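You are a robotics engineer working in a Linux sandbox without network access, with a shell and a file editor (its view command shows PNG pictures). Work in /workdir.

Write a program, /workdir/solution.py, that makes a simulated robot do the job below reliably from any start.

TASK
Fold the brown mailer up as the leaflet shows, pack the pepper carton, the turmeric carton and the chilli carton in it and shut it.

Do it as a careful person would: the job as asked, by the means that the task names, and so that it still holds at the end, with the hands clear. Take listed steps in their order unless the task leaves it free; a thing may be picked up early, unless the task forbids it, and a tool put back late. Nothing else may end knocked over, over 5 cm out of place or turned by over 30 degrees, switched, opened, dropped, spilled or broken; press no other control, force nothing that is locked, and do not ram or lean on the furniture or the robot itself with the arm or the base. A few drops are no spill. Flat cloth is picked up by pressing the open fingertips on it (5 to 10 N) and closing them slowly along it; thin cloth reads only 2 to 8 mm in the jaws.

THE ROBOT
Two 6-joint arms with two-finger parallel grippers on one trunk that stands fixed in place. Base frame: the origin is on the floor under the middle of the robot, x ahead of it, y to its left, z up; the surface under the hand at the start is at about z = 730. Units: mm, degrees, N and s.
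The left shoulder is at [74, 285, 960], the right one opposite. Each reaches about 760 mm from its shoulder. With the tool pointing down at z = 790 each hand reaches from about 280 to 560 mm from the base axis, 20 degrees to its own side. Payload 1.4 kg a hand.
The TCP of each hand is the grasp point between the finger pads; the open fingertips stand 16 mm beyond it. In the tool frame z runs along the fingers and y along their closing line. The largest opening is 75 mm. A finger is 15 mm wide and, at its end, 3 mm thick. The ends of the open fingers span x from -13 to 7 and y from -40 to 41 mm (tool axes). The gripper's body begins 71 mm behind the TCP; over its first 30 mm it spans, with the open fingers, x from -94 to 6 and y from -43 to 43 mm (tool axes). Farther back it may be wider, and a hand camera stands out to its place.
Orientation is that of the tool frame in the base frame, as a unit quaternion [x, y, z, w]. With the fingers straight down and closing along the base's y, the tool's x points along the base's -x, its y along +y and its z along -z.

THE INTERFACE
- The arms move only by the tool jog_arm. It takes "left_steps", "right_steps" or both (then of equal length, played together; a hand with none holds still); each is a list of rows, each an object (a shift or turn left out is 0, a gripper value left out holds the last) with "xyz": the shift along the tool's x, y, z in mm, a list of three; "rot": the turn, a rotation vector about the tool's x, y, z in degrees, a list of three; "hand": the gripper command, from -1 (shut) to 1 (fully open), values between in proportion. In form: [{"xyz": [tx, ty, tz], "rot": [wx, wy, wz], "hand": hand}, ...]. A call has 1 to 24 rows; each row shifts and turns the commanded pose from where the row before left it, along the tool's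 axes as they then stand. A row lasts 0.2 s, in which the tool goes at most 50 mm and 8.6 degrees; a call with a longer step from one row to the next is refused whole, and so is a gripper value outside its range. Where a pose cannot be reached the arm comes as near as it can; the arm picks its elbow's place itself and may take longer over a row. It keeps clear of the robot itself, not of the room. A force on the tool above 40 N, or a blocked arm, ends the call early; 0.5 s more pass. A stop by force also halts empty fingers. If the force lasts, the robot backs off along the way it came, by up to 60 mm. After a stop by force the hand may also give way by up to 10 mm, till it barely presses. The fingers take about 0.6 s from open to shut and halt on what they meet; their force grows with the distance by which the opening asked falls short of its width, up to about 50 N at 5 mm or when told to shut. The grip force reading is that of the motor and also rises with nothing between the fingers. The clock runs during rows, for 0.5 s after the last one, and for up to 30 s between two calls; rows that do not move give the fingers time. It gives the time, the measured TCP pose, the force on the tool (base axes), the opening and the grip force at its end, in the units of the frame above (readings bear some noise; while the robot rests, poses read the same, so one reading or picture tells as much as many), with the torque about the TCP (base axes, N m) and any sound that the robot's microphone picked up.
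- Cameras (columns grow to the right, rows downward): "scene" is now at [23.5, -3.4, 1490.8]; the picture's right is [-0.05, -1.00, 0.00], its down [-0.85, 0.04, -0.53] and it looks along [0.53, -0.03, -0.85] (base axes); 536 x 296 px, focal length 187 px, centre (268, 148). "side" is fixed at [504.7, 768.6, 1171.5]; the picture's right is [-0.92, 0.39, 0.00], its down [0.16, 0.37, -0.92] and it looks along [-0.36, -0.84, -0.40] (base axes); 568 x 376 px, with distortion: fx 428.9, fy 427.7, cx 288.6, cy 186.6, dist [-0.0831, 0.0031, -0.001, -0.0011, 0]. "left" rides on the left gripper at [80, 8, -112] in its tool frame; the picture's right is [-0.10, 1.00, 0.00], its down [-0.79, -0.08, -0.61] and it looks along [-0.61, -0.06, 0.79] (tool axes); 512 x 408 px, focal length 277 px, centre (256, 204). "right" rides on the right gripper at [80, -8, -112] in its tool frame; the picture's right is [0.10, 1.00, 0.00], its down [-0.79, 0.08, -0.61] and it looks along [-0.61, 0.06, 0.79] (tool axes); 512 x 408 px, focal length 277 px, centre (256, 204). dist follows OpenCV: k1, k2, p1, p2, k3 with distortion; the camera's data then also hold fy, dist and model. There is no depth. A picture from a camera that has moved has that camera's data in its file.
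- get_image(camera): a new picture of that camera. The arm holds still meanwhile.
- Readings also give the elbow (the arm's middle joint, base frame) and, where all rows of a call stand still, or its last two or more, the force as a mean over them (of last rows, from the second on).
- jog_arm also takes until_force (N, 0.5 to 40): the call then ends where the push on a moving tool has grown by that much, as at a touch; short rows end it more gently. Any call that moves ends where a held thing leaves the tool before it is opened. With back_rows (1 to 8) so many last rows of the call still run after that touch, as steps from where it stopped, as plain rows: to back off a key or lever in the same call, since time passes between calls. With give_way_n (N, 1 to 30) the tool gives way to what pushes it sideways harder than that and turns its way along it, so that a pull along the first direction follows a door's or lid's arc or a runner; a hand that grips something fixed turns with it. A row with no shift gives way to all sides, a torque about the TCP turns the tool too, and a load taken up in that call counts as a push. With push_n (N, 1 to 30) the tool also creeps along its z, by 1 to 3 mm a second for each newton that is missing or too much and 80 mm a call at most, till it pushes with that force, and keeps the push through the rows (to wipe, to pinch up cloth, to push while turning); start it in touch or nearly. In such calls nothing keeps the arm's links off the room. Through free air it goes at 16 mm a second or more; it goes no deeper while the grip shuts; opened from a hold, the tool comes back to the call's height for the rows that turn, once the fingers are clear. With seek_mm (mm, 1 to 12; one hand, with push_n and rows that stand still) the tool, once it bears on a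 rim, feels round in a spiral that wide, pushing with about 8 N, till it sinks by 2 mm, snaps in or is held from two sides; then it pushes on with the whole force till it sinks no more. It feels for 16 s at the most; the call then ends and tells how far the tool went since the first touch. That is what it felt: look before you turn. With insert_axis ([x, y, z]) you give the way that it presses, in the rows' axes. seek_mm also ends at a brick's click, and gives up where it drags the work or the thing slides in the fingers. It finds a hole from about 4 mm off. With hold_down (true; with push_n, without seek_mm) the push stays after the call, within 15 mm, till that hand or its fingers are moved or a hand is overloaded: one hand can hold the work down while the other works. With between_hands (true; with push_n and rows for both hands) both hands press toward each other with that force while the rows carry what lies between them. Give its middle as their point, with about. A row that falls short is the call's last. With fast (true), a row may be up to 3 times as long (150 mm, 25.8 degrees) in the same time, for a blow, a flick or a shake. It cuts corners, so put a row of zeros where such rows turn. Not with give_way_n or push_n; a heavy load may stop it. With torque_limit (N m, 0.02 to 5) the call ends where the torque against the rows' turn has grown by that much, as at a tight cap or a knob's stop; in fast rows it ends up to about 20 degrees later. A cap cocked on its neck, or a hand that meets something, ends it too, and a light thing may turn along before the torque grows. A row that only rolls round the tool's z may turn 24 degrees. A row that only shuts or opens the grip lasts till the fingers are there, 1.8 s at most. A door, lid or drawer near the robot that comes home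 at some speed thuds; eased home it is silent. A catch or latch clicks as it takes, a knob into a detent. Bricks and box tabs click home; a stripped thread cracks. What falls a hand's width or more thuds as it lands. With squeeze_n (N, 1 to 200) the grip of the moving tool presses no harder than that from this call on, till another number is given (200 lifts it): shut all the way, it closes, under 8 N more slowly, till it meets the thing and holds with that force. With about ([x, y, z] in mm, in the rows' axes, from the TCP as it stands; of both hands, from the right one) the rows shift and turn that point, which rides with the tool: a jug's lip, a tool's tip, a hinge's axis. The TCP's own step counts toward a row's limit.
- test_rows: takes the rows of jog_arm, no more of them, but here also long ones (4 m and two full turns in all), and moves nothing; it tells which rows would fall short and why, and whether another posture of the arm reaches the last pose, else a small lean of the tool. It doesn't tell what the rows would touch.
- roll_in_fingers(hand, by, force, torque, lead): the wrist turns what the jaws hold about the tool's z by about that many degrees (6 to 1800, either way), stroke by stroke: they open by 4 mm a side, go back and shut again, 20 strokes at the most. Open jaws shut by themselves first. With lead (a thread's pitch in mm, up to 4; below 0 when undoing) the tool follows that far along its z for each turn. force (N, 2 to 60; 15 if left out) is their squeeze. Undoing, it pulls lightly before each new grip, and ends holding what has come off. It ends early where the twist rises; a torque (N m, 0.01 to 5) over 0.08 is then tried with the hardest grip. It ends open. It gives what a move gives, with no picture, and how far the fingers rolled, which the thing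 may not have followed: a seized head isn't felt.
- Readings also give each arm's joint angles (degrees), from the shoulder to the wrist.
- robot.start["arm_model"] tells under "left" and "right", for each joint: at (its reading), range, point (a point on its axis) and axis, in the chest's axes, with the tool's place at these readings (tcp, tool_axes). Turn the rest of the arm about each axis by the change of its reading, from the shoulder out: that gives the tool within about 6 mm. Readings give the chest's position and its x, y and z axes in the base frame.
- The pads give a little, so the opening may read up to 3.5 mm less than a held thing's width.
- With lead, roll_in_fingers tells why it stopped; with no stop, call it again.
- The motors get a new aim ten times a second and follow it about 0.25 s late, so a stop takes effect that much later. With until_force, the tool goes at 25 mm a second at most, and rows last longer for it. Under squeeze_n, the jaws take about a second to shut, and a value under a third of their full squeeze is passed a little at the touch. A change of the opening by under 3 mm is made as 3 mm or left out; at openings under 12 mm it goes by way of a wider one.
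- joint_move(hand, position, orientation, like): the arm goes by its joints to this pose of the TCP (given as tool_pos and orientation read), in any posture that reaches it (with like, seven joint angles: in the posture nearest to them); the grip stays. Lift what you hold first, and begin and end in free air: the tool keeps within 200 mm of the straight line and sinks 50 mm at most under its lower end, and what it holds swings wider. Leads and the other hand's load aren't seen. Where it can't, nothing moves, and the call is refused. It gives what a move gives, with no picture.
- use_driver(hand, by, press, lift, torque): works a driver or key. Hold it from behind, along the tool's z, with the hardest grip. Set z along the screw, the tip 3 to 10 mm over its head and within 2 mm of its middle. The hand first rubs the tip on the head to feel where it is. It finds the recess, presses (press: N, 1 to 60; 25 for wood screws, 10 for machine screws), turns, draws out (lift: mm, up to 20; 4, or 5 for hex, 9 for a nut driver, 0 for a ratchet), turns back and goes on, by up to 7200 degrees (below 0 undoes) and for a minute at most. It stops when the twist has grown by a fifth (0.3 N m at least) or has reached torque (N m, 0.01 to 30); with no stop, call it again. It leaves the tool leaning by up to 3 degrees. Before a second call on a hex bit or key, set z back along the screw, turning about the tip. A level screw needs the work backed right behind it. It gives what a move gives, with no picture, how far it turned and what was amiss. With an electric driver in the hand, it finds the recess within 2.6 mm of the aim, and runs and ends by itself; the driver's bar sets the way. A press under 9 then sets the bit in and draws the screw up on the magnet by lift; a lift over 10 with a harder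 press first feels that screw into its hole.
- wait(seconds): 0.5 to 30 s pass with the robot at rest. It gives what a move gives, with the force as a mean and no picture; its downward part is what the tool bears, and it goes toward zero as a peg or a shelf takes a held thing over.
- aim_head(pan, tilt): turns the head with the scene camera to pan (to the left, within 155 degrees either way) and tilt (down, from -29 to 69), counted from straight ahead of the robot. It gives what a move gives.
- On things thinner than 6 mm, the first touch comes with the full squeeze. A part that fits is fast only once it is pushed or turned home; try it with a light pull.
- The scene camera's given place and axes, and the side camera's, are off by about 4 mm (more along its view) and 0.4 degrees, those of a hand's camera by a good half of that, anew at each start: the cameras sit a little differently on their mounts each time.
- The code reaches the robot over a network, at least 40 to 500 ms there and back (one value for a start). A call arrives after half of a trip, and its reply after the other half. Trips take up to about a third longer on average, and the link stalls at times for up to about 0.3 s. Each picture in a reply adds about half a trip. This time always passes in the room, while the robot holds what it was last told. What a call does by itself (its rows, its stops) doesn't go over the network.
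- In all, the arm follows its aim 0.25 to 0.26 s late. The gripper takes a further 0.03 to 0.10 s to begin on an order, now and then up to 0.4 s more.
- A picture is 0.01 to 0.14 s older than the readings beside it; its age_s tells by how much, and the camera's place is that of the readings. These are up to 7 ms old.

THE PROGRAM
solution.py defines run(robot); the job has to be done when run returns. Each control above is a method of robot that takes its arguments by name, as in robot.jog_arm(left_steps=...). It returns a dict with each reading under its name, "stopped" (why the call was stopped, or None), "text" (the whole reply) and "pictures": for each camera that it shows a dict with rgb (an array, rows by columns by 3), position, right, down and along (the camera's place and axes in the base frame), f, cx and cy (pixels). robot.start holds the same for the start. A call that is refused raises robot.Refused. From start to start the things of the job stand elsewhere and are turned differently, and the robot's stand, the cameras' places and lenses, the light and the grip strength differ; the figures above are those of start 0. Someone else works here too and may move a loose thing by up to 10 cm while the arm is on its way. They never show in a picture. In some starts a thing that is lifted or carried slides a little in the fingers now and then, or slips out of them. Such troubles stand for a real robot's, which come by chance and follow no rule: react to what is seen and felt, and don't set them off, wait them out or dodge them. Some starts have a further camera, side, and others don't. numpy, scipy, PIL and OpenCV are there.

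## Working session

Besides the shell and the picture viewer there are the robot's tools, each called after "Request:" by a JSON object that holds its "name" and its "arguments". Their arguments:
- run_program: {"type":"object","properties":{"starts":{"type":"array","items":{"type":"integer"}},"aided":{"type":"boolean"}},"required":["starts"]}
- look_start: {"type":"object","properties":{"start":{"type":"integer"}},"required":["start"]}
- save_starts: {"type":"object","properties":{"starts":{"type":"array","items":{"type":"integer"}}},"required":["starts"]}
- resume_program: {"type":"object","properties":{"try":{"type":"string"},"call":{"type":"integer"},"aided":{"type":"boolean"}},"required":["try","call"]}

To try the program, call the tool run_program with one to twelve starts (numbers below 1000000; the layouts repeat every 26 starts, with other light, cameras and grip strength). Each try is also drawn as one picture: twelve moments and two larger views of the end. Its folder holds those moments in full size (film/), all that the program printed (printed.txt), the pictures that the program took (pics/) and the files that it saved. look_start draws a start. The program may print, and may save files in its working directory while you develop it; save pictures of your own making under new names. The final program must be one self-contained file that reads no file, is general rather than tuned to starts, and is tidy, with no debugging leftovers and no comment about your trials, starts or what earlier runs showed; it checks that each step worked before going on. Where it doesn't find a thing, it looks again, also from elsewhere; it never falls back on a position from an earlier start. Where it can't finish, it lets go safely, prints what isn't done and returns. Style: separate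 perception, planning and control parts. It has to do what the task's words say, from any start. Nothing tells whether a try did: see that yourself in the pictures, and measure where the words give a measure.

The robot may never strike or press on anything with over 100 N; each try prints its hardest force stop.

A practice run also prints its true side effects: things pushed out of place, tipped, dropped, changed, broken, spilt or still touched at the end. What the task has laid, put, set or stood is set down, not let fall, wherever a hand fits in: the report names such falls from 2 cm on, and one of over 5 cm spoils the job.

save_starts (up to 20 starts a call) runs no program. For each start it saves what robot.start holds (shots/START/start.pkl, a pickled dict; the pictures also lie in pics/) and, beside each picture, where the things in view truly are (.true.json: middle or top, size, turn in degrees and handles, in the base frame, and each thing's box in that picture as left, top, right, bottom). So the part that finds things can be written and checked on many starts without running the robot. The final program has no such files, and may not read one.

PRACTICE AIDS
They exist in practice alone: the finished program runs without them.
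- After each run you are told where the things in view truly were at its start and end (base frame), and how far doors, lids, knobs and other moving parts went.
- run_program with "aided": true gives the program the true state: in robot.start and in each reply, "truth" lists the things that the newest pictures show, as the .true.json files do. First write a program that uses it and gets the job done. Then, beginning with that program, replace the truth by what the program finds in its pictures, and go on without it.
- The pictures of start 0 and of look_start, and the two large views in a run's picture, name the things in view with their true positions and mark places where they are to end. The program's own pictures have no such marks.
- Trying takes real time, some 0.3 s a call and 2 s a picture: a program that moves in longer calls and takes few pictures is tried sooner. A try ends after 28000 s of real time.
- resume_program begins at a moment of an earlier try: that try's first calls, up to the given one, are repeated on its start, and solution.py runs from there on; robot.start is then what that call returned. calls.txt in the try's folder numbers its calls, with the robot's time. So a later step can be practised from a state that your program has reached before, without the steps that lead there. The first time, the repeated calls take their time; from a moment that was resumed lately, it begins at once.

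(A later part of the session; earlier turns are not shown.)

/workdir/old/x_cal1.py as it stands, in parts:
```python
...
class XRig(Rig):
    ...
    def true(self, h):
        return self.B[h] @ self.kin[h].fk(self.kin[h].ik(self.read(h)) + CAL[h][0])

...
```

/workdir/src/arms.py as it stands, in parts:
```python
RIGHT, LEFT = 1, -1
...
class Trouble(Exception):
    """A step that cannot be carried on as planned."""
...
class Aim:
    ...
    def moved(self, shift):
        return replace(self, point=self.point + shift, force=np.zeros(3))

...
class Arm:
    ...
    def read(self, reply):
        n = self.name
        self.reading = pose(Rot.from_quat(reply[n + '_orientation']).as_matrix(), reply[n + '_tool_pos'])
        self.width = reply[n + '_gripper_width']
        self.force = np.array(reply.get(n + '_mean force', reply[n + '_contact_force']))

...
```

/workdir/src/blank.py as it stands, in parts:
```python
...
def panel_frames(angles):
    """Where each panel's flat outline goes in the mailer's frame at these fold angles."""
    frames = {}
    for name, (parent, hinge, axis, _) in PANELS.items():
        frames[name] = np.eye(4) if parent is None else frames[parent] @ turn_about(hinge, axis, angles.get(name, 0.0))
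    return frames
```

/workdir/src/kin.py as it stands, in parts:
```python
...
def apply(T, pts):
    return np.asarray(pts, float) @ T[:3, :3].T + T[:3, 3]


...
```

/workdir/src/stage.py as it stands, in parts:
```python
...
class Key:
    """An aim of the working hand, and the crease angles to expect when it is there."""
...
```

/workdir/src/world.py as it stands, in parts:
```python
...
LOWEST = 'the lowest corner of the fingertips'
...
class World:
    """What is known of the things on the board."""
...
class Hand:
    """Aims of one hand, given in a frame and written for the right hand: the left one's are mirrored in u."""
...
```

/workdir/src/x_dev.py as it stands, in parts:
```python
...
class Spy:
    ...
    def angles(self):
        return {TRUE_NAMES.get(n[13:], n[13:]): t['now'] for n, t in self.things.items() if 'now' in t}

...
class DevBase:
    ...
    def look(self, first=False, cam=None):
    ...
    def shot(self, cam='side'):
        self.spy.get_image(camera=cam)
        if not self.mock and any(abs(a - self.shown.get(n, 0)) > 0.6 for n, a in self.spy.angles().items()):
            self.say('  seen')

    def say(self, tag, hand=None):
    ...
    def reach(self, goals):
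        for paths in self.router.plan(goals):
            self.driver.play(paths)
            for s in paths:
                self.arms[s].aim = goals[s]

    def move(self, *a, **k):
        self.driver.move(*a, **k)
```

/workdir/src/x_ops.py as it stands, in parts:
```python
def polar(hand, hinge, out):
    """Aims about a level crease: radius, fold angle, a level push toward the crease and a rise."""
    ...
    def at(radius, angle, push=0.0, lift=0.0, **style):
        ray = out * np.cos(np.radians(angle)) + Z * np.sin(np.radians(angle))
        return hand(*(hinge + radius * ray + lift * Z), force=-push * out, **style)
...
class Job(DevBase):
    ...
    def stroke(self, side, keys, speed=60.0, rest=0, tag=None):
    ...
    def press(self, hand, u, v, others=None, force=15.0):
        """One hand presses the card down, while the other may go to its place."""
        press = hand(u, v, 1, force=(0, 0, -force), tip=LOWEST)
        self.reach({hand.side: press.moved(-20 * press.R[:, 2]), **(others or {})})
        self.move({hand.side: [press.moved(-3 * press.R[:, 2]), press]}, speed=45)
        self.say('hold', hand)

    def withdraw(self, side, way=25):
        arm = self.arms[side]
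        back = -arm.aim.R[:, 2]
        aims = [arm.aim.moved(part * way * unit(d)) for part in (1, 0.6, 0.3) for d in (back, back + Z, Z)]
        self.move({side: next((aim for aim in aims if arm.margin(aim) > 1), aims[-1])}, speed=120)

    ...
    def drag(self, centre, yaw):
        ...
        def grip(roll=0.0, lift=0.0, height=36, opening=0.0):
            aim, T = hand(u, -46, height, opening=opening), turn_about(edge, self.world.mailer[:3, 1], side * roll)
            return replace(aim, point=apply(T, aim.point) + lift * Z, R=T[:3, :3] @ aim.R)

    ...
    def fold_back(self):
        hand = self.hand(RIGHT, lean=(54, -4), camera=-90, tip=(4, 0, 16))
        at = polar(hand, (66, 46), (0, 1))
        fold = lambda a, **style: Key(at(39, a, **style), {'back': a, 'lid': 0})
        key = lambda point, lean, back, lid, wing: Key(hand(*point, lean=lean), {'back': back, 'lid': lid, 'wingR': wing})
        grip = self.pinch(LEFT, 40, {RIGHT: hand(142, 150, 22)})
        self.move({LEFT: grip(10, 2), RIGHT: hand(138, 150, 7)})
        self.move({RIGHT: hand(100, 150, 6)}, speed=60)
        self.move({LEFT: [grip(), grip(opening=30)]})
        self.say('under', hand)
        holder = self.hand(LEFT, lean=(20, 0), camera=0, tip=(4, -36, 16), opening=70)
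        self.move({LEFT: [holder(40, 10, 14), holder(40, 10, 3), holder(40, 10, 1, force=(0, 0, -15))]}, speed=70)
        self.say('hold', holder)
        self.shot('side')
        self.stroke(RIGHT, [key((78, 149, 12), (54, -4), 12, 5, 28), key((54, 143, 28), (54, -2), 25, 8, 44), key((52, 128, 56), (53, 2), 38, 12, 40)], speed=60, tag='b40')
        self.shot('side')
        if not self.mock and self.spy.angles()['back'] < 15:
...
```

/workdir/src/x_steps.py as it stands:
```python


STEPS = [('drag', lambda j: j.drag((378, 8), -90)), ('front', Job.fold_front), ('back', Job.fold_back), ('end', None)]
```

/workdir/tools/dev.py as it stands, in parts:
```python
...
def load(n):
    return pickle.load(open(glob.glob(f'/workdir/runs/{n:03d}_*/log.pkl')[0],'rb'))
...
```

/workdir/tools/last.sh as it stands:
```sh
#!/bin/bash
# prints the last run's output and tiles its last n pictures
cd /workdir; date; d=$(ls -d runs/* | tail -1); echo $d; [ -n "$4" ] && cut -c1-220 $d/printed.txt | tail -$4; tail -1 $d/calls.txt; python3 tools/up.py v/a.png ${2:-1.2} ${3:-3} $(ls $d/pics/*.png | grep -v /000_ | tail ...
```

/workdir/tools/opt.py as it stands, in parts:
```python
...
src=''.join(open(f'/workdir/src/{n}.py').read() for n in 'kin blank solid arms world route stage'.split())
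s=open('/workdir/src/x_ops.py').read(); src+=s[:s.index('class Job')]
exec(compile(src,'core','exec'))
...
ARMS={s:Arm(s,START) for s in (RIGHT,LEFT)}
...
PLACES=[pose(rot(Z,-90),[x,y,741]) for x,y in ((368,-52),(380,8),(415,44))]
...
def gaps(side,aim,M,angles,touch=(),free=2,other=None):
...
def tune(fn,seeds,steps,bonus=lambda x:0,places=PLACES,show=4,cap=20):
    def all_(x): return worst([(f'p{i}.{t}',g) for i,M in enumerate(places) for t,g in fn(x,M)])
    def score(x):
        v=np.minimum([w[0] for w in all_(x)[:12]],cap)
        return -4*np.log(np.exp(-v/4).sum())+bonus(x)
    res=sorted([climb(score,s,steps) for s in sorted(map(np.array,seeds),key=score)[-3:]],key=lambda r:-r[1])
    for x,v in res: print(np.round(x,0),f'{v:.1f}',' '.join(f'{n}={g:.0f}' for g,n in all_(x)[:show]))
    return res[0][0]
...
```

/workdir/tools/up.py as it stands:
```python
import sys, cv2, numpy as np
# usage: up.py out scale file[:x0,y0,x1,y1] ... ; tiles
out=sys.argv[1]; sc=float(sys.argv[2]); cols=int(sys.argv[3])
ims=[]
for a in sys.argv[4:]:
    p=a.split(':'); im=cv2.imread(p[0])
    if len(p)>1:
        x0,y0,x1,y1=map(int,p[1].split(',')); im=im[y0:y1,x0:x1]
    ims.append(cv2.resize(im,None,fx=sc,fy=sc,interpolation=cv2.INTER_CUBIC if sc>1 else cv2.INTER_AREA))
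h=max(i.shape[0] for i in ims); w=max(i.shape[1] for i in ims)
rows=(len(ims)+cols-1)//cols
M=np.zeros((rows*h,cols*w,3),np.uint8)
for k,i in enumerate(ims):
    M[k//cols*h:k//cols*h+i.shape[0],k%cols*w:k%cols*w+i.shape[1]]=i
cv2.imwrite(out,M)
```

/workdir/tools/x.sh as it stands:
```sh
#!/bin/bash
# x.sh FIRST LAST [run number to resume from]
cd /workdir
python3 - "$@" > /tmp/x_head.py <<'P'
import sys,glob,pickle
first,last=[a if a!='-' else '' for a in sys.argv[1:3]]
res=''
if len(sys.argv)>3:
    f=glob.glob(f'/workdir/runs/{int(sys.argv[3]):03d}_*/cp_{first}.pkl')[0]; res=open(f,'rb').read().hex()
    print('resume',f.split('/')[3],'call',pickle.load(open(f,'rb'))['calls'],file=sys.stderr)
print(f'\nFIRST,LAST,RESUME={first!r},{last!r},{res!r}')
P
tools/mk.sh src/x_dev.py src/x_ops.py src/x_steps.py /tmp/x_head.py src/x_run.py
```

View /workdir/v/a.png

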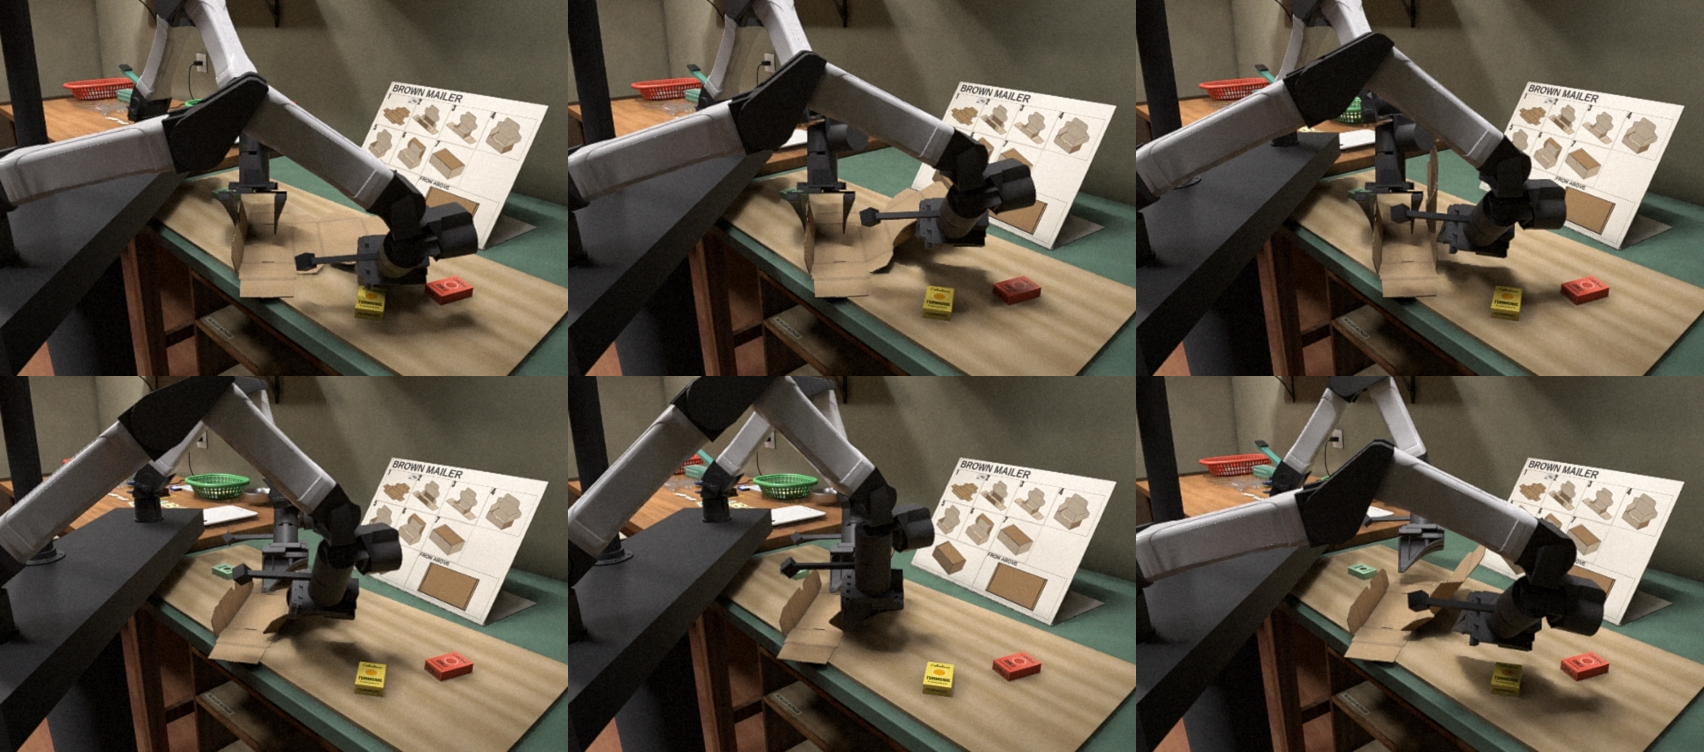

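```bash
cd /workdir; python3 - <<'P'
import json,glob
T={}
for f in glob.glob('shots/1/pics/*.true.json'):
    for t in json.load(open(f))['things']: T[t['name']]=t
for n,t in T.items():
    if n in ('brown mailer','brown mailer front wall','brown mailer right inner wall','brown mailer right back ear','pepper carton','brown mailer lid') or 'goal' in n: print(json.dumps(t)[:600])
print(list(T))
P
ls v; cat tools/geo.py | head -90
```

```text
{"name": "brown mailer", "centre": [401.0, 5.0, 741.0], "size": [171.0, 92.0, 2.0], "yaw": -45.0, "tilt": 0, "foot_top_z": [740.0, 742.0], "box": [110, 94, 218, 204]}
{"name": "pepper carton", "centre": [256.0, 248.0, 748.0], "size": [40.0, 62.0, 17.0], "yaw": -132.0, "tilt": 0, "foot_top_z": [740.0, 757.0], "box": [292, 0, 358, 54]}
{"name": "brown mailer front wall", "centre": [350.0, -46.0, 741.0], "moves": "turns", "axis": [-0.71, 0.71, 0.0], "pivot": [368.0, -28.0, 741.0], "now": 0.0, "shut_open": [90.0, 0.0], "box": [76, 69, 155, 184]}
['brown mailer', 'pepper carton', 'brown mailer inside', 'turmeric carton', 'chilli carton', 'brown mailer front wall', 'brown mailer right front ear', 'brown mailer left inner wall', 'brown mailer left wall top', 'brown mailer left outer wall', 'brown mailer left back ear', 'brown mailer left front ear', 'brown mailer left lid wing', 'brown mailer right outer wall', 'brown mailer right wall top', 'brown mailer back wall']
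a.png
b.png
fits4.pkl
m.png
from dev import *
exec(open('/workdir/src/blank.py').read())
from scipy.spatial import ConvexHull, cKDTree
st=pickle.load(open('/workdir/shots/1/start.pkl','rb'))
KIN={h:Kinematics(st['arm_model'][h],np.array(st['chest position'])) for h in ('left','right')}
def tool(z,xh):
    z=unit(z); x=unit(np.asarray(xh,float)-z*(np.asarray(xh,float)@z)); return np.column_stack([x,np.cross(z,x),z])
def boxp(x,y,z): return np.array([[a,b,c] for a in x for b in y for c in z],float)
def cyl(a,b,r,n=10):
    a,b=np.array(a,float),np.array(b,float); d=unit(b-a); e=unit(np.cross(d,[.3,.5,.81])); f=np.cross(d,e)
    t=np.arange(n)*2*np.pi/n; ring=r*(np.outer(np.cos(t),e)+np.outer(np.sin(t),f)); return np.r_[a+ring,b+ring]
SEC=[(16,-5,7,2.0),(-12,-16,7,6),(-32,-38,7,14.5),(-51,-70,7,23),(-66,-80,7,23)]
def hand_parts(h,w):
    P={}
    for s in (-1,1):
        for i,(a,b) in enumerate(zip(SEC,SEC[1:])):
            P[f'f{s}{i}']=np.r_[boxp(a[1:3],[s*w/2,s*(w/2+a[3])],[a[0]]),boxp(b[1:3],[s*w/2,s*(w/2+b[3])],[b[0]])]
    P['body']=boxp([-94,6],[-43,43],[-101,-66]); P['motor']=cyl([-44,0,-101],[-44,0,-195],30)
    c=np.array([80,8 if h=='left' else -8,-112]); P['cam']=c+boxp([-12,12],[-12,12],[-12,12]); P['rod']=cyl([-20,0,-125],c,4,5)
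    return P
def arm_parts(h,T,w):
    k=KIN[h]; q=k.ik(T); P={n:apply(T,p) for n,p in hand_parts(h,w).items()}
    if q is None: return P
    fr=k.frames(q); pt=[apply(f,p) for f,p in zip(fr,k.points)]; ax=[f[:3,:3]@a for f,a in zip(fr,k.axes)]
    W=apply(T,k.wrist); o=unit(pt[4]-W)
    P['j5']=cyl(W+o*30,W+o*90,29); P['j4']=cyl(pt[3]-ax[3]*35,pt[3]+ax[3]*35,30); P['l4']=cyl(pt[3],W+o*55,22)
    P['fore']=cyl(pt[2]+(pt[3]-pt[2])*.1,pt[3],33); P['upper']=cyl(pt[1],pt[2],35)
    return P
def surf(p,step=4):
    H=ConvexHull(p,qhull_options='QJ'); out=[]
    for s in H.simplices:
        a,b,c=p[s]; n=int(max(np.linalg.norm(b-a),np.linalg.norm(c-a),np.linalg.norm(c-b))/step)+1
        i,j=np.mgrid[0:n+1,0:n+1].reshape(2,-1); m=i+j<=n
        out.append(a+np.outer(i[m]/n,b-a)+np.outer(j[m]/n,c-a))
    return np.concatenate(out)
def sdist(pts,p):
    E=ConvexHull(p,qhull_options='QJ').equations
    return (pts@E[:,:3].T+E[:,3]).max(1)
PLAT=boxp([-200,162],[-430,430],[793,860])
def clearance(A,B,step=10):
    best=(1e9,None)
    S={n:surf(p,step) for n,p in A.items()}
    for m,q in B.items():
        E=ConvexHull(q,qhull_options='QJ').equations
        for n,pts in S.items():
            d=(pts@E[:,:3].T+E[:,3]).max(1).min()
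            if d<best[0]: best=(round(d,1),n,m)
    return best
def card_parts(M,ang):
    fr=panel_frames(ang)
    return {n:apply(M@fr[n],np.r_[PANELS[n][3]+[0,0,.75],PANELS[n][3]-[0,0,.75]]) for n in PANELS}
def render(groups,eye,at,f=900,size=(640,520),txt=''):
    z=unit(np.array(at,float)-eye); x=unit(np.cross(z,Z+[0,1e-3,0])); y=np.cross(z,x); W=inv(pose(np.column_stack([x,y,z]),eye))
    im=np.full((size[1],size[0],3),235,np.uint8); zb=np.full((size[1],size[0]),0.0)
    gy,gx=np.mgrid[0:size[1],0:size[0]]
    for parts,col in groups:
        for n,p in parts.items():
            H=ConvexHull(p,qhull_options='QJ'); c=apply(W,p)
            if c[:,2].min()<20: continue
            uv=c[:,:2]/c[:,2:]*f+np.array(size)/2
            for s,e in zip(H.simplices,H.equations):
                if e[:3]@eye+e[3]<0: continue
                t=uv[s]; x0,y0=np.maximum(t.min(0).astype(int),0); x1,y1=np.minimum(t.max(0).astype(int)+2,size)
                if x1<=x0 or y1<=y0: continue
                A=np.c_[t,np.ones(3)]
                if abs(np.linalg.det(A))<1e-3: continue
                B=np.linalg.inv(A); l=np.stack([gx[y0:y1,x0:x1],gy[y0:y1,x0:x1],np.ones((y1-y0,x1-x0))],-1)@B
                iz=l@(1/c[s,2]); m=(l.min(-1)>=-1e-3)&(iz>zb[y0:y1,x0:x1])
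                zb[y0:y1,x0:x1][m]=iz[m]; im[y0:y1,x0:x1][m]=np.array(col)*(.62+.38*(e[:3]@unit([.3,-.5,.8])))*(0.85+0.15*((hash(n)%7)/6))
    cv2.putText(im,txt,(4,16),0,.5,(0,0,0),1)
    return im
def scene(M,ang,hands,eye=(250,-420,330),txt='',f=900,at=(0,10,60),size=(640,520)):
    G=[(card_parts(M,ang),(230,180,110))]
    for h,(T,w) in hands.items(): G.append((arm_parts(h,T,w),(90,130,220) if h=='left' else (220,90,90)))
    return render(G,apply(M,eye),apply(M,at),f,size,txt)
def report(M,ang,hands):
    A={h:arm_parts(h,T,w) for h,(T,w) in hands.items()}; s=''
    for h in A:
        q=KIN[h].ik(hands[h][0])
        s+=f"{h[0]} m{KIN[h].margin(q):.0f} q{None if q is None else q.round(0)} plat{clearance({n:p for n,p in A[h].items() if n!='upper'},{'p':PLAT},15)[:2]} card{clearance(A[h],card_parts(M,ang),3) if ang is not None else ''}\n"
    if len(A)==2: s+=f"  arms {clearance(A['left'],A['right'])}"
    return s.replace('np.float64','')
def place(M,p,R,pt): return M@pose(R,np.asarray(p,float)-R@np.asarray(pt,float))
```

```bash
cd /workdir; cat > /tmp/t1.py <<'P'
exec(open('/workdir/tools/opt.py').read())
def fn(x,M):
    u,v,lu,lv,cam=x
    aim=Hand(M,LEFT,lean=(lu,lv),camera=cam,tip=LOWEST)(u,v,1)
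    return [(f'b{a}',gaps(LEFT,aim,M,{'front':77,'back':a,'wingL':0})) for a in (90,110,120,130,140,148,155)]
for u in (66,72,78):
    print(u)
    tune(lambda x,M:fn([u,*x],M),[(-20,42,0,-150),(-20,50,0,-120),(-10,50,-10,-90),(-25,50,10,-90),(-10,40,-10,-160)],[8,6,8,12],show=6)
P
time python3 /tmp/t1.py
```

```text
66
[ -22.   46.    0. -160.] -15.8 p2.b140/wingL:f4=-7 p1.b140/wingL:f4=-7 p0.b140/wingL:f4=-7 p2.b148/wingL:f5=-6 p1.b148/wingL:f5=-6 p0.b148/wingL:f5=-6
[ -38.   48.   -6. -144.] -16.2 p2.b130/wingL:body=-8 p1.b130/wingL:body=-8 p0.b130/wingL:body=-8 p2.b148/wingL:f4=-6 p1.b148/wingL:f4=-6 p0.b148/wingL:f4=-6
[ -24.   50.    8. -120.] -17.5 p0.b120/wingL:body=-10 p1.b120/wingL:body=-10 p2.b120/wingL:body=-10 p0.b140/wingL:f4=-7 p2.b140/wingL:f4=-7 p1.b140/wingL:f4=-7
72
[  -2.   50.   -8. -132.] -14.6 p2.b155/wingL:f3=-5 p1.b155/wingL:f3=-5 p0.b155/wingL:f3=-5 p0.b120/wingL:body=-5 p1.b120/wingL:body=-5 p2.b120/wingL:body=-5
[  -6.   46.  -10. -154.] -14.8 p0.b148/wingL:f4=-6 p1.b148/wingL:f4=-6 p2.b148/wingL:f4=-6 p2.b155/wingL:f3=-5 p1.b155/wingL:f3=-5 p0.b155/wingL:f3=-5
[  -8.   44.   16. -162.] -15.2 p0.b130/bearL:f4=-6 p2.b130/bearL:f4=-6 p1.b130/bearL:f4=-6 p1.b140/bearL:f4=-5 p2.b140/bearL:f4=-5 p0.b140/bearL:f4=-5
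78
[-18.  60. -10. -87.] -11.9 p2.b140/bearL:f3=-2 p1.b140/bearL:f3=-2 p0.b140/bearL:f3=-2 p0.b130/bearL:f3=-2 p2.b130/bearL:f3=-2 p1.b130/bearL:f3=-2
[  -8.   43.    6. -172.] -12.4 p1.b148/wingL:f3=-4 p2.b148/wingL:f3=-4 p0.b148/wingL:f3=-4 p0.b140/wingL:f4=-4 p1.b140/wingL:f4=-4 p2.b140/wingL:f4=-4
[ -10.   52.   -4. -126.] -13.4 p2.b140/wingL:f4=-4 p1.b140/wingL:f4=-4 p0.b140/wingL:f4=-4 p2.b148/wingL:f3=-4 p1.b148/wingL:f3=-4 p0.b148/wingL:f3=-4
real	0m17.851s
user	0m17.860s
sys	0m0.068s
```

```bash
cd /workdir; cat > /tmp/t2.py <<'P'
exec(open('/workdir/tools/opt.py').read())
def earpt(wall,theta,a,r=28,h=24,off=4):
    s=-1 if wall=='front' else 1
    ear=('fear' if s<0 else 'bear')+'R'
    return apply(panel_frames({wall:theta,ear:a})[ear],[83+r,s*(46+h),-off])
base={'front':80,'back':80,'wingR':26}
for wall,ear in (('front','fearR'),('back','bearR')):
  for a,th in ((-35,80),(0,80),(45,88),(90,82),(125,68),(160,55)):
    p=earpt(wall,th,a)
    ang={**base,wall:th,ear:max(a-5,0)}
    if wall=='back': ang['fearR']=75
    def fn(x,M):
        out=[]
        for s in (RIGHT,LEFT):
            A=ang if s==RIGHT else {(k[:-1]+'L' if k[-1]=='R' else k):v for k,v in ang.items()}
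            aim=Hand(M,s,lean=(x[0],x[1]),camera=x[2])(*p)
            out.append((f's{s}',gaps(s,aim,M,A,touch=('fearR','fearL','bearR','bearL'),free=4)))
        return out
    print(wall,a,p.round(0))
    tune(fn,[(20,-15,-90),(40,-10,-90),(20,-30,-90),(20,0,-45),(45,0,-70)],[8,8,15],show=3,cap=16,bonus=lambda x:-abs(x[2]+90)*.02)
P
time python3 /tmp/t2.py | cut -c1-150
```

```text
front -35 [104. -69.  20.]
[ 29. -10. -89.] 4.9 p2.s-1/fearL:f2=14 p1.s-1/fearL:f2=14 p0.s-1/fearL:f2=14
[ 32. -10. -82.] 4.8 p2.s-1/fearL:f2=14 p1.s-1/fearL:f2=14 p0.s-1/fearL:f2=14
[ 28.  -9. -90.] 4.8 p2.s-1/fearL:f2=14 p1.s-1/fearL:f2=14 p0.s-1/fearL:f2=14
front 0 [111. -54.  23.]
[ 20. -15. -90.] 6.1 p1.s-1/fearL:f2=16 p2.s-1/fearL:f2=16 p0.s-1/fearL:f2=16
[ 40. -10. -90.] 6.1 p2.s-1/fearL:f2=16 p1.s-1/fearL:f2=16 p0.s-1/fearL:f2=16
[ 37.   0. -78.] 5.8 p2.s-1/fearL:f2=16 p1.s-1/fearL:f2=16 p0.s-1/fearL:f2=16
front 45 [106. -30.  25.]
[ 24. -18. -90.] 6.1 p1.s-1/fearL:f2=17 p2.s-1/fearL:f2=17 p0.s-1/fearL:f2=17
[ 36. -15. -90.] 6.1 p2.s-1/fearL:f2=20 p1.s-1/fearL:f2=20 p0.s-1/fearL:f2=20
[ 40. -10. -90.] 6.1 p0.s1/wingR:f4=17 p2.s1/wingR:f4=17 p0.s-1/wingL:f4=17
front 90 [ 87. -22.  28.]
[ 48. -19. -90.] 6.1 p2.s-1/wingL:f4=16 p0.s-1/wingL:f4=16 p1.s-1/wingL:f4=16
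[ 40. -20. -90.] 6.1 p2.s1/fearR:f2=16 p2.s-1/fearL:f2=16 p1.s-1/fearL:f2=16
[ 48. -18. -86.] 6.0 p0.s-1/wingL:f4=16 p2.s-1/wingL:f4=16 p1.s-1/wingL:f4=16
front 125 [ 70. -32.  32.]
[-28. -15. -90.] 6.1 p1.s-1/fearL:f2=17 p2.s-1/fearL:f2=17 p0.s-1/fearL:f2=17
[  52.  -14. -105.] 5.8 p1.s-1/wingL:f5=16 p2.s-1/wingL:f5=16 p0.s-1/wingL:f5=16
[ 20.   0. -30.] 4.9 p1.s-1/fearL:f2=16 p2.s-1/fearL:f2=16 p0.s-1/fearL:f2=16
front 160 [ 58. -49.  27.]
[  4.  -7. -90.] 4.5 p0.s1/front:f0=13 p1.s1/front:f0=13 p2.s1/front:f0=13
[  8.  -8. -90.] 4.4 p0.s1/front:f0=13 p1.s1/front:f0=13 p2.s1/front:f0=13
[  4.   0. -45.] 4.3 p0.s1/front:f0=14 p1.s1/front:f0=14 p2.s1/front:f0=14
back -35 [104.  69.  20.]
[ 36.   8. -90.] 6.1 p1.s-1/bearL:f2=20 p0.s-1/bearL:f2=20 p2.s-1/bearL:f2=20
[ 40.   6. -90.] 6.1 p1.s-1/bearL:f2=19 p0.s-1/bearL:f2=19 p2.s-1/bearL:f2=19
[ 45.   8. -89.] 6.0 p1.s-1/bearL:f2=19 p0.s-1/bearL:f2=19 p2.s-1/bearL:f2=19
back 0 [111.  54.  23.]
[ 40. -18. -90.] 6.0 p2.s-1/bearL:f2=16 p1.s-1/bearL:f2=16 p0.s-1/bearL:f2=16
[ 45.   8. -89.] 6.0 p1.s-1/bearL:f2=16 p2.s-1/bearL:f2=16 p0.s-1/bearL:f2=16
[ 36. -38. -98.] 5.9 p2.s1/wingR:f4=17 p0.s1/wingR:f4=17 p1.s1/wingR:f4=17
back 45 [106.  30.  25.]
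[ 48. -10. -90.] 6.1 p1.s-1/bearL:f2=18 p2.s-1/bearL:f2=18 p0.s-1/bearL:f2=18
[ 53.   0. -89.] 6.0 p1.s-1/bearL:f2=19 p2.s-1/bearL:f2=19 p0.s-1/bearL:f2=19
[ 44. -30. -94.] 6.0 p2.s-1/bearL:f2=16 p1.s-1/bearL:f2=16 p0.s-1/bearL:f2=16
back 90 [87. 22. 28.]
[ 63.  16. -85.] 6.0 p2.s1/wingR:f4=16 p1.s1/wingR:f4=16 p0.s1/wingR:f4=17
[-16. -42. -79.] 5.8 p1.s-1/fearL:f3=16 p2.s-1/fearL:f3=16 p0.s-1/fearL:f3=16
[  56.  -18. -105.] 5.8 p2.s1/wingR:f4=17 p0.s1/wingR:f4=17 p1.s1/wingR:f4=17
back 125 [70. 32. 32.]
[  4. -38. -90.] 6.1 p0.s-1/bearL:f2=19 p1.s-1/bearL:f2=19 p2.s-1/bearL:f2=19
[  64.  -30. -112.] 5.6 p0.s1/wingR:f3=17 p2.s1/wingR:f3=17 p1.s1/wingR:f3=17
[ 34. -15. -90.] -12.3 p0.s1/wingR:f4=-5 p1.s1/wingR:f4=-5 p2.s1/wingR:f4=-5
back 160 [58. 49. 27.]
[ 12. -46. -90.] 6.1 p1.s1/back:f0=17 p0.s1/back:f0=17 p2.s1/back:f0=17
[ 12. -39. -90.] 6.0 p0.s1/back:f0=16 p1.s1/back:f0=16 p2.s1/back:f0=16
[ 20. -16. -15.] 4.5 p0.s1/back:f0=16 p1.s1/back:f0=16 p2.s1/back:f0=16
real	0m15.071s
user	0m15.188s
sys	0m0.059s
```

```bash
cd /workdir; python3 - <<'P'
s=open('src/x_ops.py').read()
i=s.index("        self.move({LEFT: [grip(), grip(opening=30)]})")
s=s[:i]+'''        self.move({LEFT: [grip(), grip(opening=30), grip(height=80, opening=30)]})
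        self.say('under', hand)
        self.press(self.hand(LEFT, lean=(46, -8), camera=-145), 70, -8)
        self.stroke(RIGHT, [key((78, 149, 12), (54, -4), 12, 5, 28), key((54, 143, 28), (54, -2), 25, 8, 44), key((52, 128, 56), (53, 2), 38, 12, 40)], speed=60, tag='b40')
        self.shot('side')
        if not self.mock and self.spy.angles()['back'] < 15:
            raise Trouble('not under')
        self.stroke(RIGHT, [key((54, 104, 76), (52, 6), 52, 16, 28), key((60, 80, 70), (50, 10), 64, 10, 22),
                            key((64, 62, 42), (48, 14), 72, 0, 20), fold(88, lean=(48, 14))], speed=60, tag='b88')
        self.stroke(RIGHT, [fold(110, lean=(42, 10)), fold(125, lean=(35, 8))], speed=50, tag='b125')
        self.shot('side')
        self.stroke(RIGHT, [fold(138, lean=(28, 5)), fold(148, lean=(20, 3)), fold(162, lean=(15, 0))], speed=40, rest=1, tag='b157')
        self.shot('side')
        self.stroke(RIGHT, [fold(138, lean=(28, 5)), fold(110, lean=(42, 10)), fold(85, lean=(48, 14)), Key(at(42, 60, lean=(48, 14)), {'back': 80}), Key(hand(135, 78, 45, lean=(48, 14)))], speed=100, tag='free')
        self.shot('right'); self.shot('left'); self.shot('side')
        self.look()

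    def hold_base(self, side, others=None):
        self.press(self.hand(side, lean=(30, -24), camera=-90), 35, 0, others)

    def ear_keys(self, side, wall):
        """A fingertip's way round an ear's crease. The wall gives as the ear is pressed onto it."""
        ear, s = wall[0] + 'ear' + SUFFIX[side], 1 if wall == 'back' else -1
        hand, rest = self.hand(side, camera=-90), self.world.angles[wall]
        leans = {'front': [(28, -10), (28, -12), (32, -16), (28, -22), (16, -18), (6, -8)],
                 'back': [(42, 0), (44, -10), (40, -26), (22, -36), (10, -38), (10, -40)]}[wall]
        keys = []
        for angle, give, lean in zip((-40, 0, 45, 90, 125, 160), (0, 0, 8, 2, -12, -25), leans):
            frame = panel_frames({wall: rest + give, wall[0] + 'earR': angle})[wall[0] + 'earR']
            keys.append(Key(hand(*apply(frame, [111, s * 70, -4]), lean=lean), {wall: rest + give, ear: max(angle, 0)}))
        return keys

    def fold_ears(self, side):
        for wall in ('back', 'front'):
            keys, rest = self.ear_keys(side, wall), self.world.angles[wall]
            first = keys[0].aim
            above = first.moved(-35 * first.R[:, 2])
            if wall == 'back':
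                if side == LEFT: self.withdraw(LEFT, 50)
                self.hold_base(-side, {side: above})
            else:
                self.reach({side: above})
            self.stroke(side, [Key(first)] + keys[1:], speed=70, rest=1, tag=wall + 'ear')
            self.shot('side')
            ear = wall[0] + 'ear' + SUFFIX[side]
            out = keys[3].aim
            self.stroke(side, [keys[4], Key(out.moved(-10 * out.R[:, 2])), Key(out.moved(-45 * out.R[:, 2]), {wall: rest, ear: 78})], speed=100, tag='free')
        self.withdraw(-side, 60)
        self.shot('right'); self.shot('left'); self.shot('side')
        self.look()

    def roll_keys(self, side):
        """The inner finger's way as it rolls a side wall up and over, with the outer finger behind the wall at the end."""
        hand, S = self.hand(side, camera=-90), SUFFIX[side]

        def key(outer, over, lean, opening=0.0, at=178):
            frame = panel_frames({'outerR': outer, 'topR': over / 2, 'innerR': over / 2})['innerR']
            aim = hand(*apply(frame, [at, -6, -2]), lean=lean, opening=opening, tip=(0, opening / 2 + 1, 16))
            return Key(aim, {'outer' + S: outer, 'top' + S: over / 2, 'inner' + S: over / 2})

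        return [key(8, 6, (45, -10)), key(22, 20, (45, -14)), key(45, 41, (42, -20)), key(68, 60, (34, -26), 20), key(85, 80, (24, -28), 50),
                key(86, 110, (20, -28), 50), Key(hand(79, -6, 27, lean=(10, -28), opening=26), {'top' + S: 70, 'inner' + S: 70}),
                Key(hand(83, -6, 22, lean=(0, -28)), {'outer' + S: 90, 'top' + S: 90, 'inner' + S: 90})]

    def side_right(self):
        hand = self.hand(RIGHT, camera=-90, lean=(45, -10))
        self.hold_base(LEFT, {RIGHT: hand(222, -12, 20)})
        keys = self.roll_keys(RIGHT)
        self.stroke(RIGHT, [Key(hand(212, -12, -14)), Key(hand(180, -10, -8))], speed=50, tag='under')
        self.stroke(RIGHT, keys[:3], speed=60, tag='s45')
        self.shot('side')
        self.stroke(RIGHT, keys[3:5], speed=60, tag='s85')
        self.shot('side')
        self.stroke(RIGHT, keys[5:6], speed=60, tag='s110')
        self.shot('side')
        self.stroke(RIGHT, keys[6:], speed=40, rest=3, tag='shut')
        self.shot('side'); self.shot('left')
        self.stroke(RIGHT, [Key(replace(keys[-1].aim, opening=30.0))], tag='open')
        self.withdraw(LEFT, 60)
        self.shot('side'); self.shot('left'); self.shot('right')
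        self.look()


SUFFIX = {RIGHT: 'R', LEFT: 'L'}
'''
s=s.replace("at = polar(hand, (66, 46), (0, 1))","at = polar(hand, (62, 46), (0, 1))")
open('src/x_ops.py','w').write(s)
open('src/x_steps.py','w').write('''

STEPS = [('drag', lambda j: j.drag((378, 8), -90)), ('front', Job.fold_front), ('back', Job.fold_back),
         ('earsR', lambda j: j.fold_ears(RIGHT)), ('earsL', lambda j: j.fold_ears(LEFT)), ('sideR', Job.side_right), ('end', None)]
''')
P
tools/x.sh back sideR 17; time python3 tools/mock.py
```

```text
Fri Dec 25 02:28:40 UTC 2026
== back
  2    8s pinched         l[front:f2:0] 
  8   22s hold              !!lfloor=-14
  9   23s b40.0           r[wingR:f3:-5]   !!lfloor=-14
 10   23s b40.1           r[lid:f2:-2 tuck:f3:6 wingR:f4:-5]   !!lfloor=-14
 11   24s b40.2           r[lid:f2:-1 tuck:f4:5 wingR:f2:-4]   !!lfloor=-14
 13   26s b88.0           r[lid:f2:-0 tuck:f4:6 wingR:f3:0]   !!lfloor=-14
 14   26s b88.1           r[lid:f2:-0 wingR:f2:-0]   !!lfloor=-14
 15   27s b88.2           r[back:f0:-0 lid:f1:-1 bearR:f1:3 wingR:f1:-0]   !!lfloor=-14
 16   27s b88.3           r[back:f0:-0 lid:f1:1 bearR:f1:1 wingR:f1:1]   !!lfloor=-14
 17   28s b125.0          r[back:f0:-1 lid:f0:4 bearR:f1:5 wingR:f1:6]   !!lfloor=-14
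 18   29s b125.1          r[back:f0:-0 lid:f0:6] l[wingL:body:0]   !!lfloor=-14
 20   30s b157.0          r[back:f0:0] l[wingL:f5:0]   !!lfloor=-14
 21   31s b157.1          r[back:f0:1] l[bearL:f4:2 wingL:f4:-1]   !!lfloor=-14
 22   31s b157.2          r[back:f0:1] l[bearL:f3:3 wingL:f3:-4]   !!lfloor=-14
 24   32s free.0          r[back:f0:0] l[wingL:f5:0]   !!lfloor=-14
 25   33s free.1          r[back:f0:-1 lid:f0:4 bearR:f1:5 wingR:f1:6]   !!lfloor=-14
 26   33s free.2          r[back:f0:-0 lid:f1:0 bearR:f1:1 wingR:f1:1]   !!lfloor=-14
 27   34s free.3            !!lfloor=-14
 28   34s free.4            !!lfloor=-14
== earsR
 35   43s backear.1       r[bearR:f1:-3] 
 36   43s backear.2       r[bearR:f1:-1] l[lid:body:4 wingL:body:0] 
 37   44s backear.3       r[bearR:f0:2 wingR:f4:-0] 
 38   44s backear.4       r[bearR:f0:0] 
 39   45s backear.5       r[bearR:f0:2] 
 41   46s free.0          r[bearR:f0:0] 
 45   51s frontear.0      r[fearR:f1:1] 
 46   51s frontear.1      r[fearR:f1:-1] 
 47   51s frontear.2      r[fearR:f0:2] l[front:f5:4 fearL:f5:4] 
 48   52s frontear.3      r[fearR:f0:4] 
 49   52s frontear.4      r[fearR:f1:1] 
 50   53s frontear.5      r[fearR:f0:2] 
 52   54s free.0          r[fearR:f1:1] 
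== earsL
 61   63s hold            r[fearR:f4:-5 bearR:f4:-4 wingR:body:-1]   !!lm=7j3
 62   65s backear.0       r[fearR:f4:-5 bearR:f4:-4 wingR:body:-1] l[wingL:body:6] 
 63   65s backear.1       r[fearR:f4:-5 bearR:f4:-4 wingR:body:-1] l[bearL:f1:-3] 
 64   66s backear.2       r[lid:body:3 fearR:f4:-5 bearR:f4:-2 wingR:body:-10] l[bearL:f1:-1 wingL:f4:6] 
 65   67s backear.3       r[fearR:f4:-5 bearR:f4:-4 wingR:body:-3] l[bearL:f0:2] 
 66   67s backear.4       r[fearR:f4:-5 bearR:f4:-6] l[bearL:f0:-0] 
 67   68s backear.5       r[fearR:f4:-5 bearR:f4:-4] l[bearL:f0:2] 
 69   69s free.0          r[fearR:f4:-5 bearR:f4:-6] l[bearL:f0:-0] 
 70   69s free.1          r[fearR:f4:-5 bearR:f4:-6] 
 71   70s free.2          r[fearR:f4:-5 bearR:f4:-4 wingR:body:-1]   !!lm=6j3
 73   73s frontear.0      r[fearR:f4:-5 bearR:f4:-4 wingR:body:-1] l[fearL:f1:1]   !!lm=7j3
 74   74s frontear.1      r[fearR:f4:-5 bearR:f4:-4 wingR:body:-1] l[fearL:f1:-1] 
 75   74s frontear.2      r[front:f5:4 fearR:f4:-7 bearR:f4:-4 wingR:body:-1] l[fearL:f0:2] 
 76   74s frontear.3      r[fearR:f5:-5 bearR:f4:-4 wingR:body:-1] l[fearL:f0:4] 
 77   75s frontear.4      r[fearR:f5:-7 bearR:f4:-4 wingR:body:-1] l[fearL:f1:1] 
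 78   76s frontear.5      r[fearR:f5:-6 bearR:f4:-4 wingR:body:-1] l[fearL:f0:2] 
 80   77s free.0          r[fearR:f5:-7 bearR:f4:-4 wingR:body:-1] l[fearL:f1:1] 
 81   78s free.1          r[fearR:f5:-7 bearR:f4:-4 wingR:body:-1] 
 82   78s free.2          r[fearR:f4:-5 bearR:f4:-4 wingR:body:-1] 
== sideR
 88   84s hold            l[fearL:f5:-4 bearL:f4:-3] 
 89   86s under.0         l[fearL:f5:-4 bearL:f4:-3] 
 90   87s under.1         l[fearL:f5:-4 bearL:f4:-3] 
 91   88s s45.0           r[innerR:f0:-2] l[fearL:f5:-4 bearL:f4:-3] 
 92   89s s45.1           r[innerR:f1:-2] l[fearL:f5:-4 bearL:f4:-3] 
 93   90s s45.2           r[innerR:f0:3] l[fearL:f5:-4 bearL:f4:-3] 
 95   92s s85.0           r[innerR:f0:4] l[fearL:f5:-4 bearL:f4:-3] 
 96   92s s85.1           r[innerR:f0:5] l[fearL:f5:-4 bearL:f4:-3] 
 98   94s s110.0          r[innerR:f0:5] l[fearL:f5:-4 bearL:f4:-3] 
100   96s shut.0          r[fearR:f0:0 outerR:f0:5 innerR:f0:-1] l[fearL:f5:-4 bearL:f4:-3] 
101   96s shut.1          r[fearR:f2:1 outerR:f1:-3 topR:f2:-3 innerR:f2:-2] l[fearL:f5:-4 bearL:f4:-3] 
104   97s open.0          r[fearR:f0:6] l[fearL:f5:-4 bearL:f4:-3] 
time 99resume 017_start1 call 14

real	0m3.614s
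user	0m3.667s
sys	0m0.064s
```

```bash
cd /workdir; python3 - <<'P'
s=open('tools/opt.py').read()
s=s.replace("s=open('/workdir/src/x_ops.py').read(); src+=s[:s.index('class Job')]","src+='\\nclass DevBase: pass\\n'+open('/workdir/src/x_ops.py').read()")
s+='''
def job(M,angles):
    j=Job(); j.world=World(); j.world.mailer=M; j.world.angles.update(angles); j.arms=ARMS; return j
'''
open('tools/opt.py','w').write(s)
P
cat > /tmp/t3.py <<'P'
exec(open('/workdir/tools/opt.py').read())
def fn(x,M):
    out=[]
    for s in (RIGHT,LEFT):
        S,O=SUFFIX[s],SUFFIX[-s]
        base={'front':80,'back':80,'wingR':26,'fear'+O:80,'bear'+O:80}
        j=job(M,base)
        aim=Hand(M,-s,lean=x[2:4],camera=x[4],tip=LOWEST)(x[0],x[1],1)
        for w in ('back','front'):
            for k in (2,4,5):
                key=j.ear_keys(s,w)[k]
                out.append((f'{s}{w}{k}',gaps(-s,aim,M,{**base,**key.angles},other=key.aim)))
        if s==RIGHT:
          for k in (4,5,6):
            key=j.roll_keys(s)[k]
            out.append((f'{s}roll{k}',gaps(-s,aim,M,{**base,**key.angles},other=key.aim)))
    return out
tune(fn,[(15,0,15,-25,-90),(20,0,15,-10,-45),(20,0,20,-10,0),(0,0,25,-20,-70)],[8,8,6,6,16],show=5,places=PLACES[::2])
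P
time python3 /tmp/t3.py | cut -c1-190
```

```text
[ 42.   6.  33. -22. -21.] 0.5 p1.1front2/front:f5=10 p0.1front2/front:f5=10 p0.-1front2/front:f5=10 p1.-1front2/front:f5=10 p1.1back2/bearL:f4=11
[ 37.  -6.  14. -32. -86.] -1.3 p0.-1back2/wingR:body=7 p1.-1back2/wingR:body=7 p0.-1front5/arms=7 p1.1front2/front:f4=7 p0.1front2/front:f4=7
[ 22. -10.  25. -28. -70.] -5.1 p1.-1front2/front:f4=3 p0.-1front2/front:f4=3 p1.1front2/front:f4=3 p0.1front2/front:f4=3 p0.-1back2/lid:body=5
real	0m37.212s
user	0m37.341s
sys	0m0.052s
```

```bash
cd /workdir; sed -i "s/self.press(self.hand(side, lean=(30, -24), camera=-90), 35, 0, others)/self.press(self.hand(side, lean=(31, -20), camera=-24), 38, 5, others)/; s/lean=(46, -8), camera=-145), 70, -8)/lean=(43, -8), camera=-145), 71, -8)/" src/x_ops.py; tools/x.sh back sideR 17; python3 tools/mock.py | grep -E "hold|!!|time|TROU" | cut -c1-150 | head -20; tools/x.sh back earsR 17
```

```text
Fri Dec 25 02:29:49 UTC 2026
  8   22s hold              !!lfloor=-7
  9   23s b40.0           r[wingR:f3:-5]   !!lfloor=-7
 10   23s b40.1           r[lid:f2:-2 tuck:f3:6 wingR:f4:-5]   !!lfloor=-7
 11   24s b40.2           r[lid:f2:-1 tuck:f4:5 wingR:f2:-4]   !!lfloor=-7
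 13   26s b88.0           r[lid:f2:-0 tuck:f4:6 wingR:f3:0]   !!lfloor=-7
 14   26s b88.1           r[lid:f2:-0 wingR:f2:-0]   !!lfloor=-7
 15   27s b88.2           r[back:f0:-0 lid:f1:-1 bearR:f1:3 wingR:f1:-0]   !!lfloor=-7
 16   27s b88.3           r[back:f0:-0 lid:f1:1 bearR:f1:1 wingR:f1:1]   !!lfloor=-7
 17   28s b125.0          r[back:f0:-1 lid:f0:4 bearR:f1:5 wingR:f1:6]   !!lfloor=-7
 18   29s b125.1          r[back:f0:-0 lid:f0:6] l[wingL:body:-2]   !!lfloor=-7
 20   30s b157.0          r[back:f0:0] l[bearL:f4:6 wingL:f5:-2]   !!lfloor=-7
 21   31s b157.1          r[back:f0:1] l[bearL:f4:2 wingL:f4:-3]   !!lfloor=-7
 22   31s b157.2          r[back:f0:1] l[bearL:f3:2 wingL:f3:-4]   !!lfloor=-7
 24   32s free.0          r[back:f0:0] l[bearL:f4:6 wingL:f5:-2]   !!lfloor=-7
 25   33s free.1          r[back:f0:-1 lid:f0:4 bearR:f1:5 wingR:f1:6]   !!lfloor=-7
 26   33s free.2          r[back:f0:-0 lid:f1:0 bearR:f1:1 wingR:f1:1]   !!lfloor=-7
 27   34s free.3            !!lfloor=-7
 28   34s free.4            !!lfloor=-7
 33   42s hold            l[front:f5:2 fearL:f5:1]   !!lfloor=11
 61   65s hold            r[front:f5:2 fearR:f5:-3] 
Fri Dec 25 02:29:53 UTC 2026resume 017_start1 call 14
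resume 017_start1 call 14
```

Request:
{"name": "resume_program", "arguments": {"try": "017_start1", "call": 14, "aided": true}}

```text
start 1: the program ran to its end; ended at 95 s after 33 calls; force stops 0; side effects: none; picture: runs/023_start1/film.png
truly, at the start (base frame, mm): brown mailer middle [401.0, 5.0, 741.0], turned -45.0 degrees; pepper carton middle [256.0, 248.0, 748.0], turned -132.0 degrees; brown mailer inside top [404.0, 8.0, 742.0], turned -45.0 degrees; turmeric carton middle [552.0, -187.0, 748.0], turned -11.0 degrees; chilli carton middle [677.0, -146.0, 748.0], turned -64.0 degrees; brown mailer front wall middle [350.0, -46.0, 741.0], turned to 0.0 degrees (shut 90.0, open 0.0); brown mailer right front ear middle [424.0, -117.0, 741.0], turned to -0.0 degrees (shut 90.0, open 0.0); brown mailer left inner wall middle [282.0, 124.0, 741.0], turned to -0.0 degrees (shut 90.0, open 0.0); brown mailer left wall top middle [302.0, 104.0, 741.0], turned to -0.0 degrees (shut 90.0, open 0.0); brown mailer left outer wall middle [322.0, 84.0, 741.0], turned to 0.0 degrees (shut 90.0, open 0.0); brown mailer left back ear middle [378.0, 128.0, 741.0], turned to 0.0 degrees (shut 90.0, open 0.0); brown mailer left front ear middle [278.0, 28.0, 741.0], turned to -0.0 degrees (shut 90.0, open 0.0); brown mailer left lid wing middle [434.0, 175.0, 741.0], turned to 0.0 degrees (shut 90.0, open 0.0); brown mailer right outer wall middle [480.0, -74.0, 741.0], turned to 0.0 degrees (shut 90.0, open 0.0); brown mailer right wall top middle [500.0, -94.0, 741.0], turned to -0.0 degrees (shut 90.0, open 0.0); brown mailer back wall middle [452.0, 56.0, 741.0], turned to -0.0 degrees (shut 90.0, open 0.0)
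truly, at the end (base frame, mm): brown mailer middle [364.0, 25.0, 741.0], turned -91.0 degrees; pepper carton middle [256.0, 247.0, 748.0], turned -132.0 degrees; brown mailer inside top [368.0, 25.0, 742.0], turned -91.0 degrees; turmeric carton middle [552.0, -187.0, 748.0], turned -11.0 degrees; chilli carton middle [677.0, -146.0, 748.0], turned -64.0 degrees; brown mailer right front ear middle [326.0, -71.0, 768.0], turned to 48.8 degrees (shut 90.0, open 0.0); brown mailer left front ear middle [312.0, 128.0, 764.0], turned to -6.1 degrees (shut 90.0, open 0.0); brown mailer left outer wall middle [366.0, 137.0, 741.0], turned to 0.1 degrees (shut 90.0, open 0.0); brown mailer front wall middle [313.0, 25.0, 766.0], turned to 77.4 degrees (shut 90.0, open 0.0); brown mailer right outer wall middle [363.0, -87.0, 741.0], turned to 0.0 degrees (shut 90.0, open 0.0); brown mailer right wall top middle [363.0, -116.0, 741.0], turned to 1.2 degrees (shut 90.0, open 0.0); brown mailer left wall top middle [366.0, 165.0, 741.0], turned to -0.8 degrees (shut 90.0, open 0.0); brown mailer left back ear middle [430.0, 127.0, 757.0], turned to -1.4 degrees (shut 90.0, open 0.0); brown mailer right inner wall middle [362.0, -143.0, 742.0], turned to -0.0 degrees (shut 90.0, open 0.0); brown mailer right back ear middle [414.0, -61.0, 772.0], turned to 86.5 degrees (shut 90.0, open 0.0); brown mailer left inner wall middle [366.0, 192.0, 741.0], turned to 0.8 degrees (shut 90.0, open 0.0)
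truly, parts that move: brown mailer front wall turns from 90 (shut) to 0 (open) degrees: 0 at the start, 0 to 90 on the way, 77.4 at the end; brown mailer right front ear turns from 90 (shut) to 0 (open) degrees: -0 at the start, -6.5 to 92.8 on the way, 48.8 at the end; brown mailer left inner wall turns from 90 (shut) to 0 (open) degrees: -0 at the start, -0 to 1 on the way, 0.8 at the end; brown mailer left wall top turns from 90 (shut) to 0 (open) degrees: -0 at the start, -1 to 1.4 on the way, -0.8 at the end; brown mailer left outer wall turns from 90 (shut) to 0 (open) degrees: 0 at the start, 0 to 7 on the way, 0.1 at the end; brown mailer left back ear turns from 90 (shut) to 0 (open) degrees: 0 at the start, -1.4 to 4.4 on the way, -1.4 at the end; brown mailer left front ear turns from 90 (shut) to 0 (open) degrees: -0 at the start, -6.8 to -0 on the way, -6.1 at the end; brown mailer left lid wing turns from 90 (shut) to 0 (open) degrees: 0 at the start, -3.5 to 0 on the way, -1.2 at the end
== checkpoint back 14
#2 39s pinched M381,15,-87 front=90 fearR=-6 fearL=-6 |l [ 38.7 -46.2  37.2] F[-0. -1.  3.]
#5 45s under M381,21,-85 tilt4 front=77 innerL=1 topL=1 outerL=1 bearL=4 back=1 wingR=2 |r [100.7 147.6   4.5] F[-1.  6. -2.]
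#8 53s hold M380,23,-85 tilt1 topL=-0 outerL=0 bearL=1 back=3 lid=1 wingR=8 |l [ 76.9 -12.   -4. ] F[ 6. -8. 33.]
#9 56s b40 M382,23,-84 tilt4 outerL=4 bearL=3 back=19 lid=7 wingR=49 |r [ 60.7 136.1  47.7] F[ 4.  9. -3.]
#11 59s b88 M379,23,-85 outerL=-0 bearL=0 back=77 lid=0 wingR=24 |r [62.7 52.5 38.5] F[ 0.  6. -1.]
#12 61s b125 M379,23,-86 wingL=-4 back=108 |r [60.6 32.9 31.6] F[-0.  7.  0.]
#14 64s b157 M368,22,-90 bearL=-1 wingL=-1 back=94 |r [59.5 25.8 10.8] F[-2.  6. -0.]
#16 68s free M366,22,-91 back=53 |r [132.1  78.   45.1] F[-0. -6.  2.]
== checkpoint earsR 33
#21 76s hold M366,23,-91  |l [43.  -2.1 -2.3] F[ 6. -6. 28.]
#22 80s backear M366,22,-91 back=42 bearR=163 |r [61.8 57.7 22.3] F[ 2. -3.  2.]
#24 82s free M366,22,-91 bearR=87 |r [104.1  11.5  68.7] F[-2.  1. -2.]
#26 89s frontear M367,22,-91 front=73 fearR=93 topR=1 |r [ 90.4 -56.2  25. ] F[12. -1.  0.]
#28 92s free M367,22,-91 front=78 fearR=49 |r [108.4 -39.5  65.1] F[-2.  2. -2.]
== checkpoint earsL 46
```

```bash
cd /workdir; tools/last.sh 12 0.85 4
```

```text
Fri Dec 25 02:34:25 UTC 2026
runs/023_start1
47 95.0 s get_image
```

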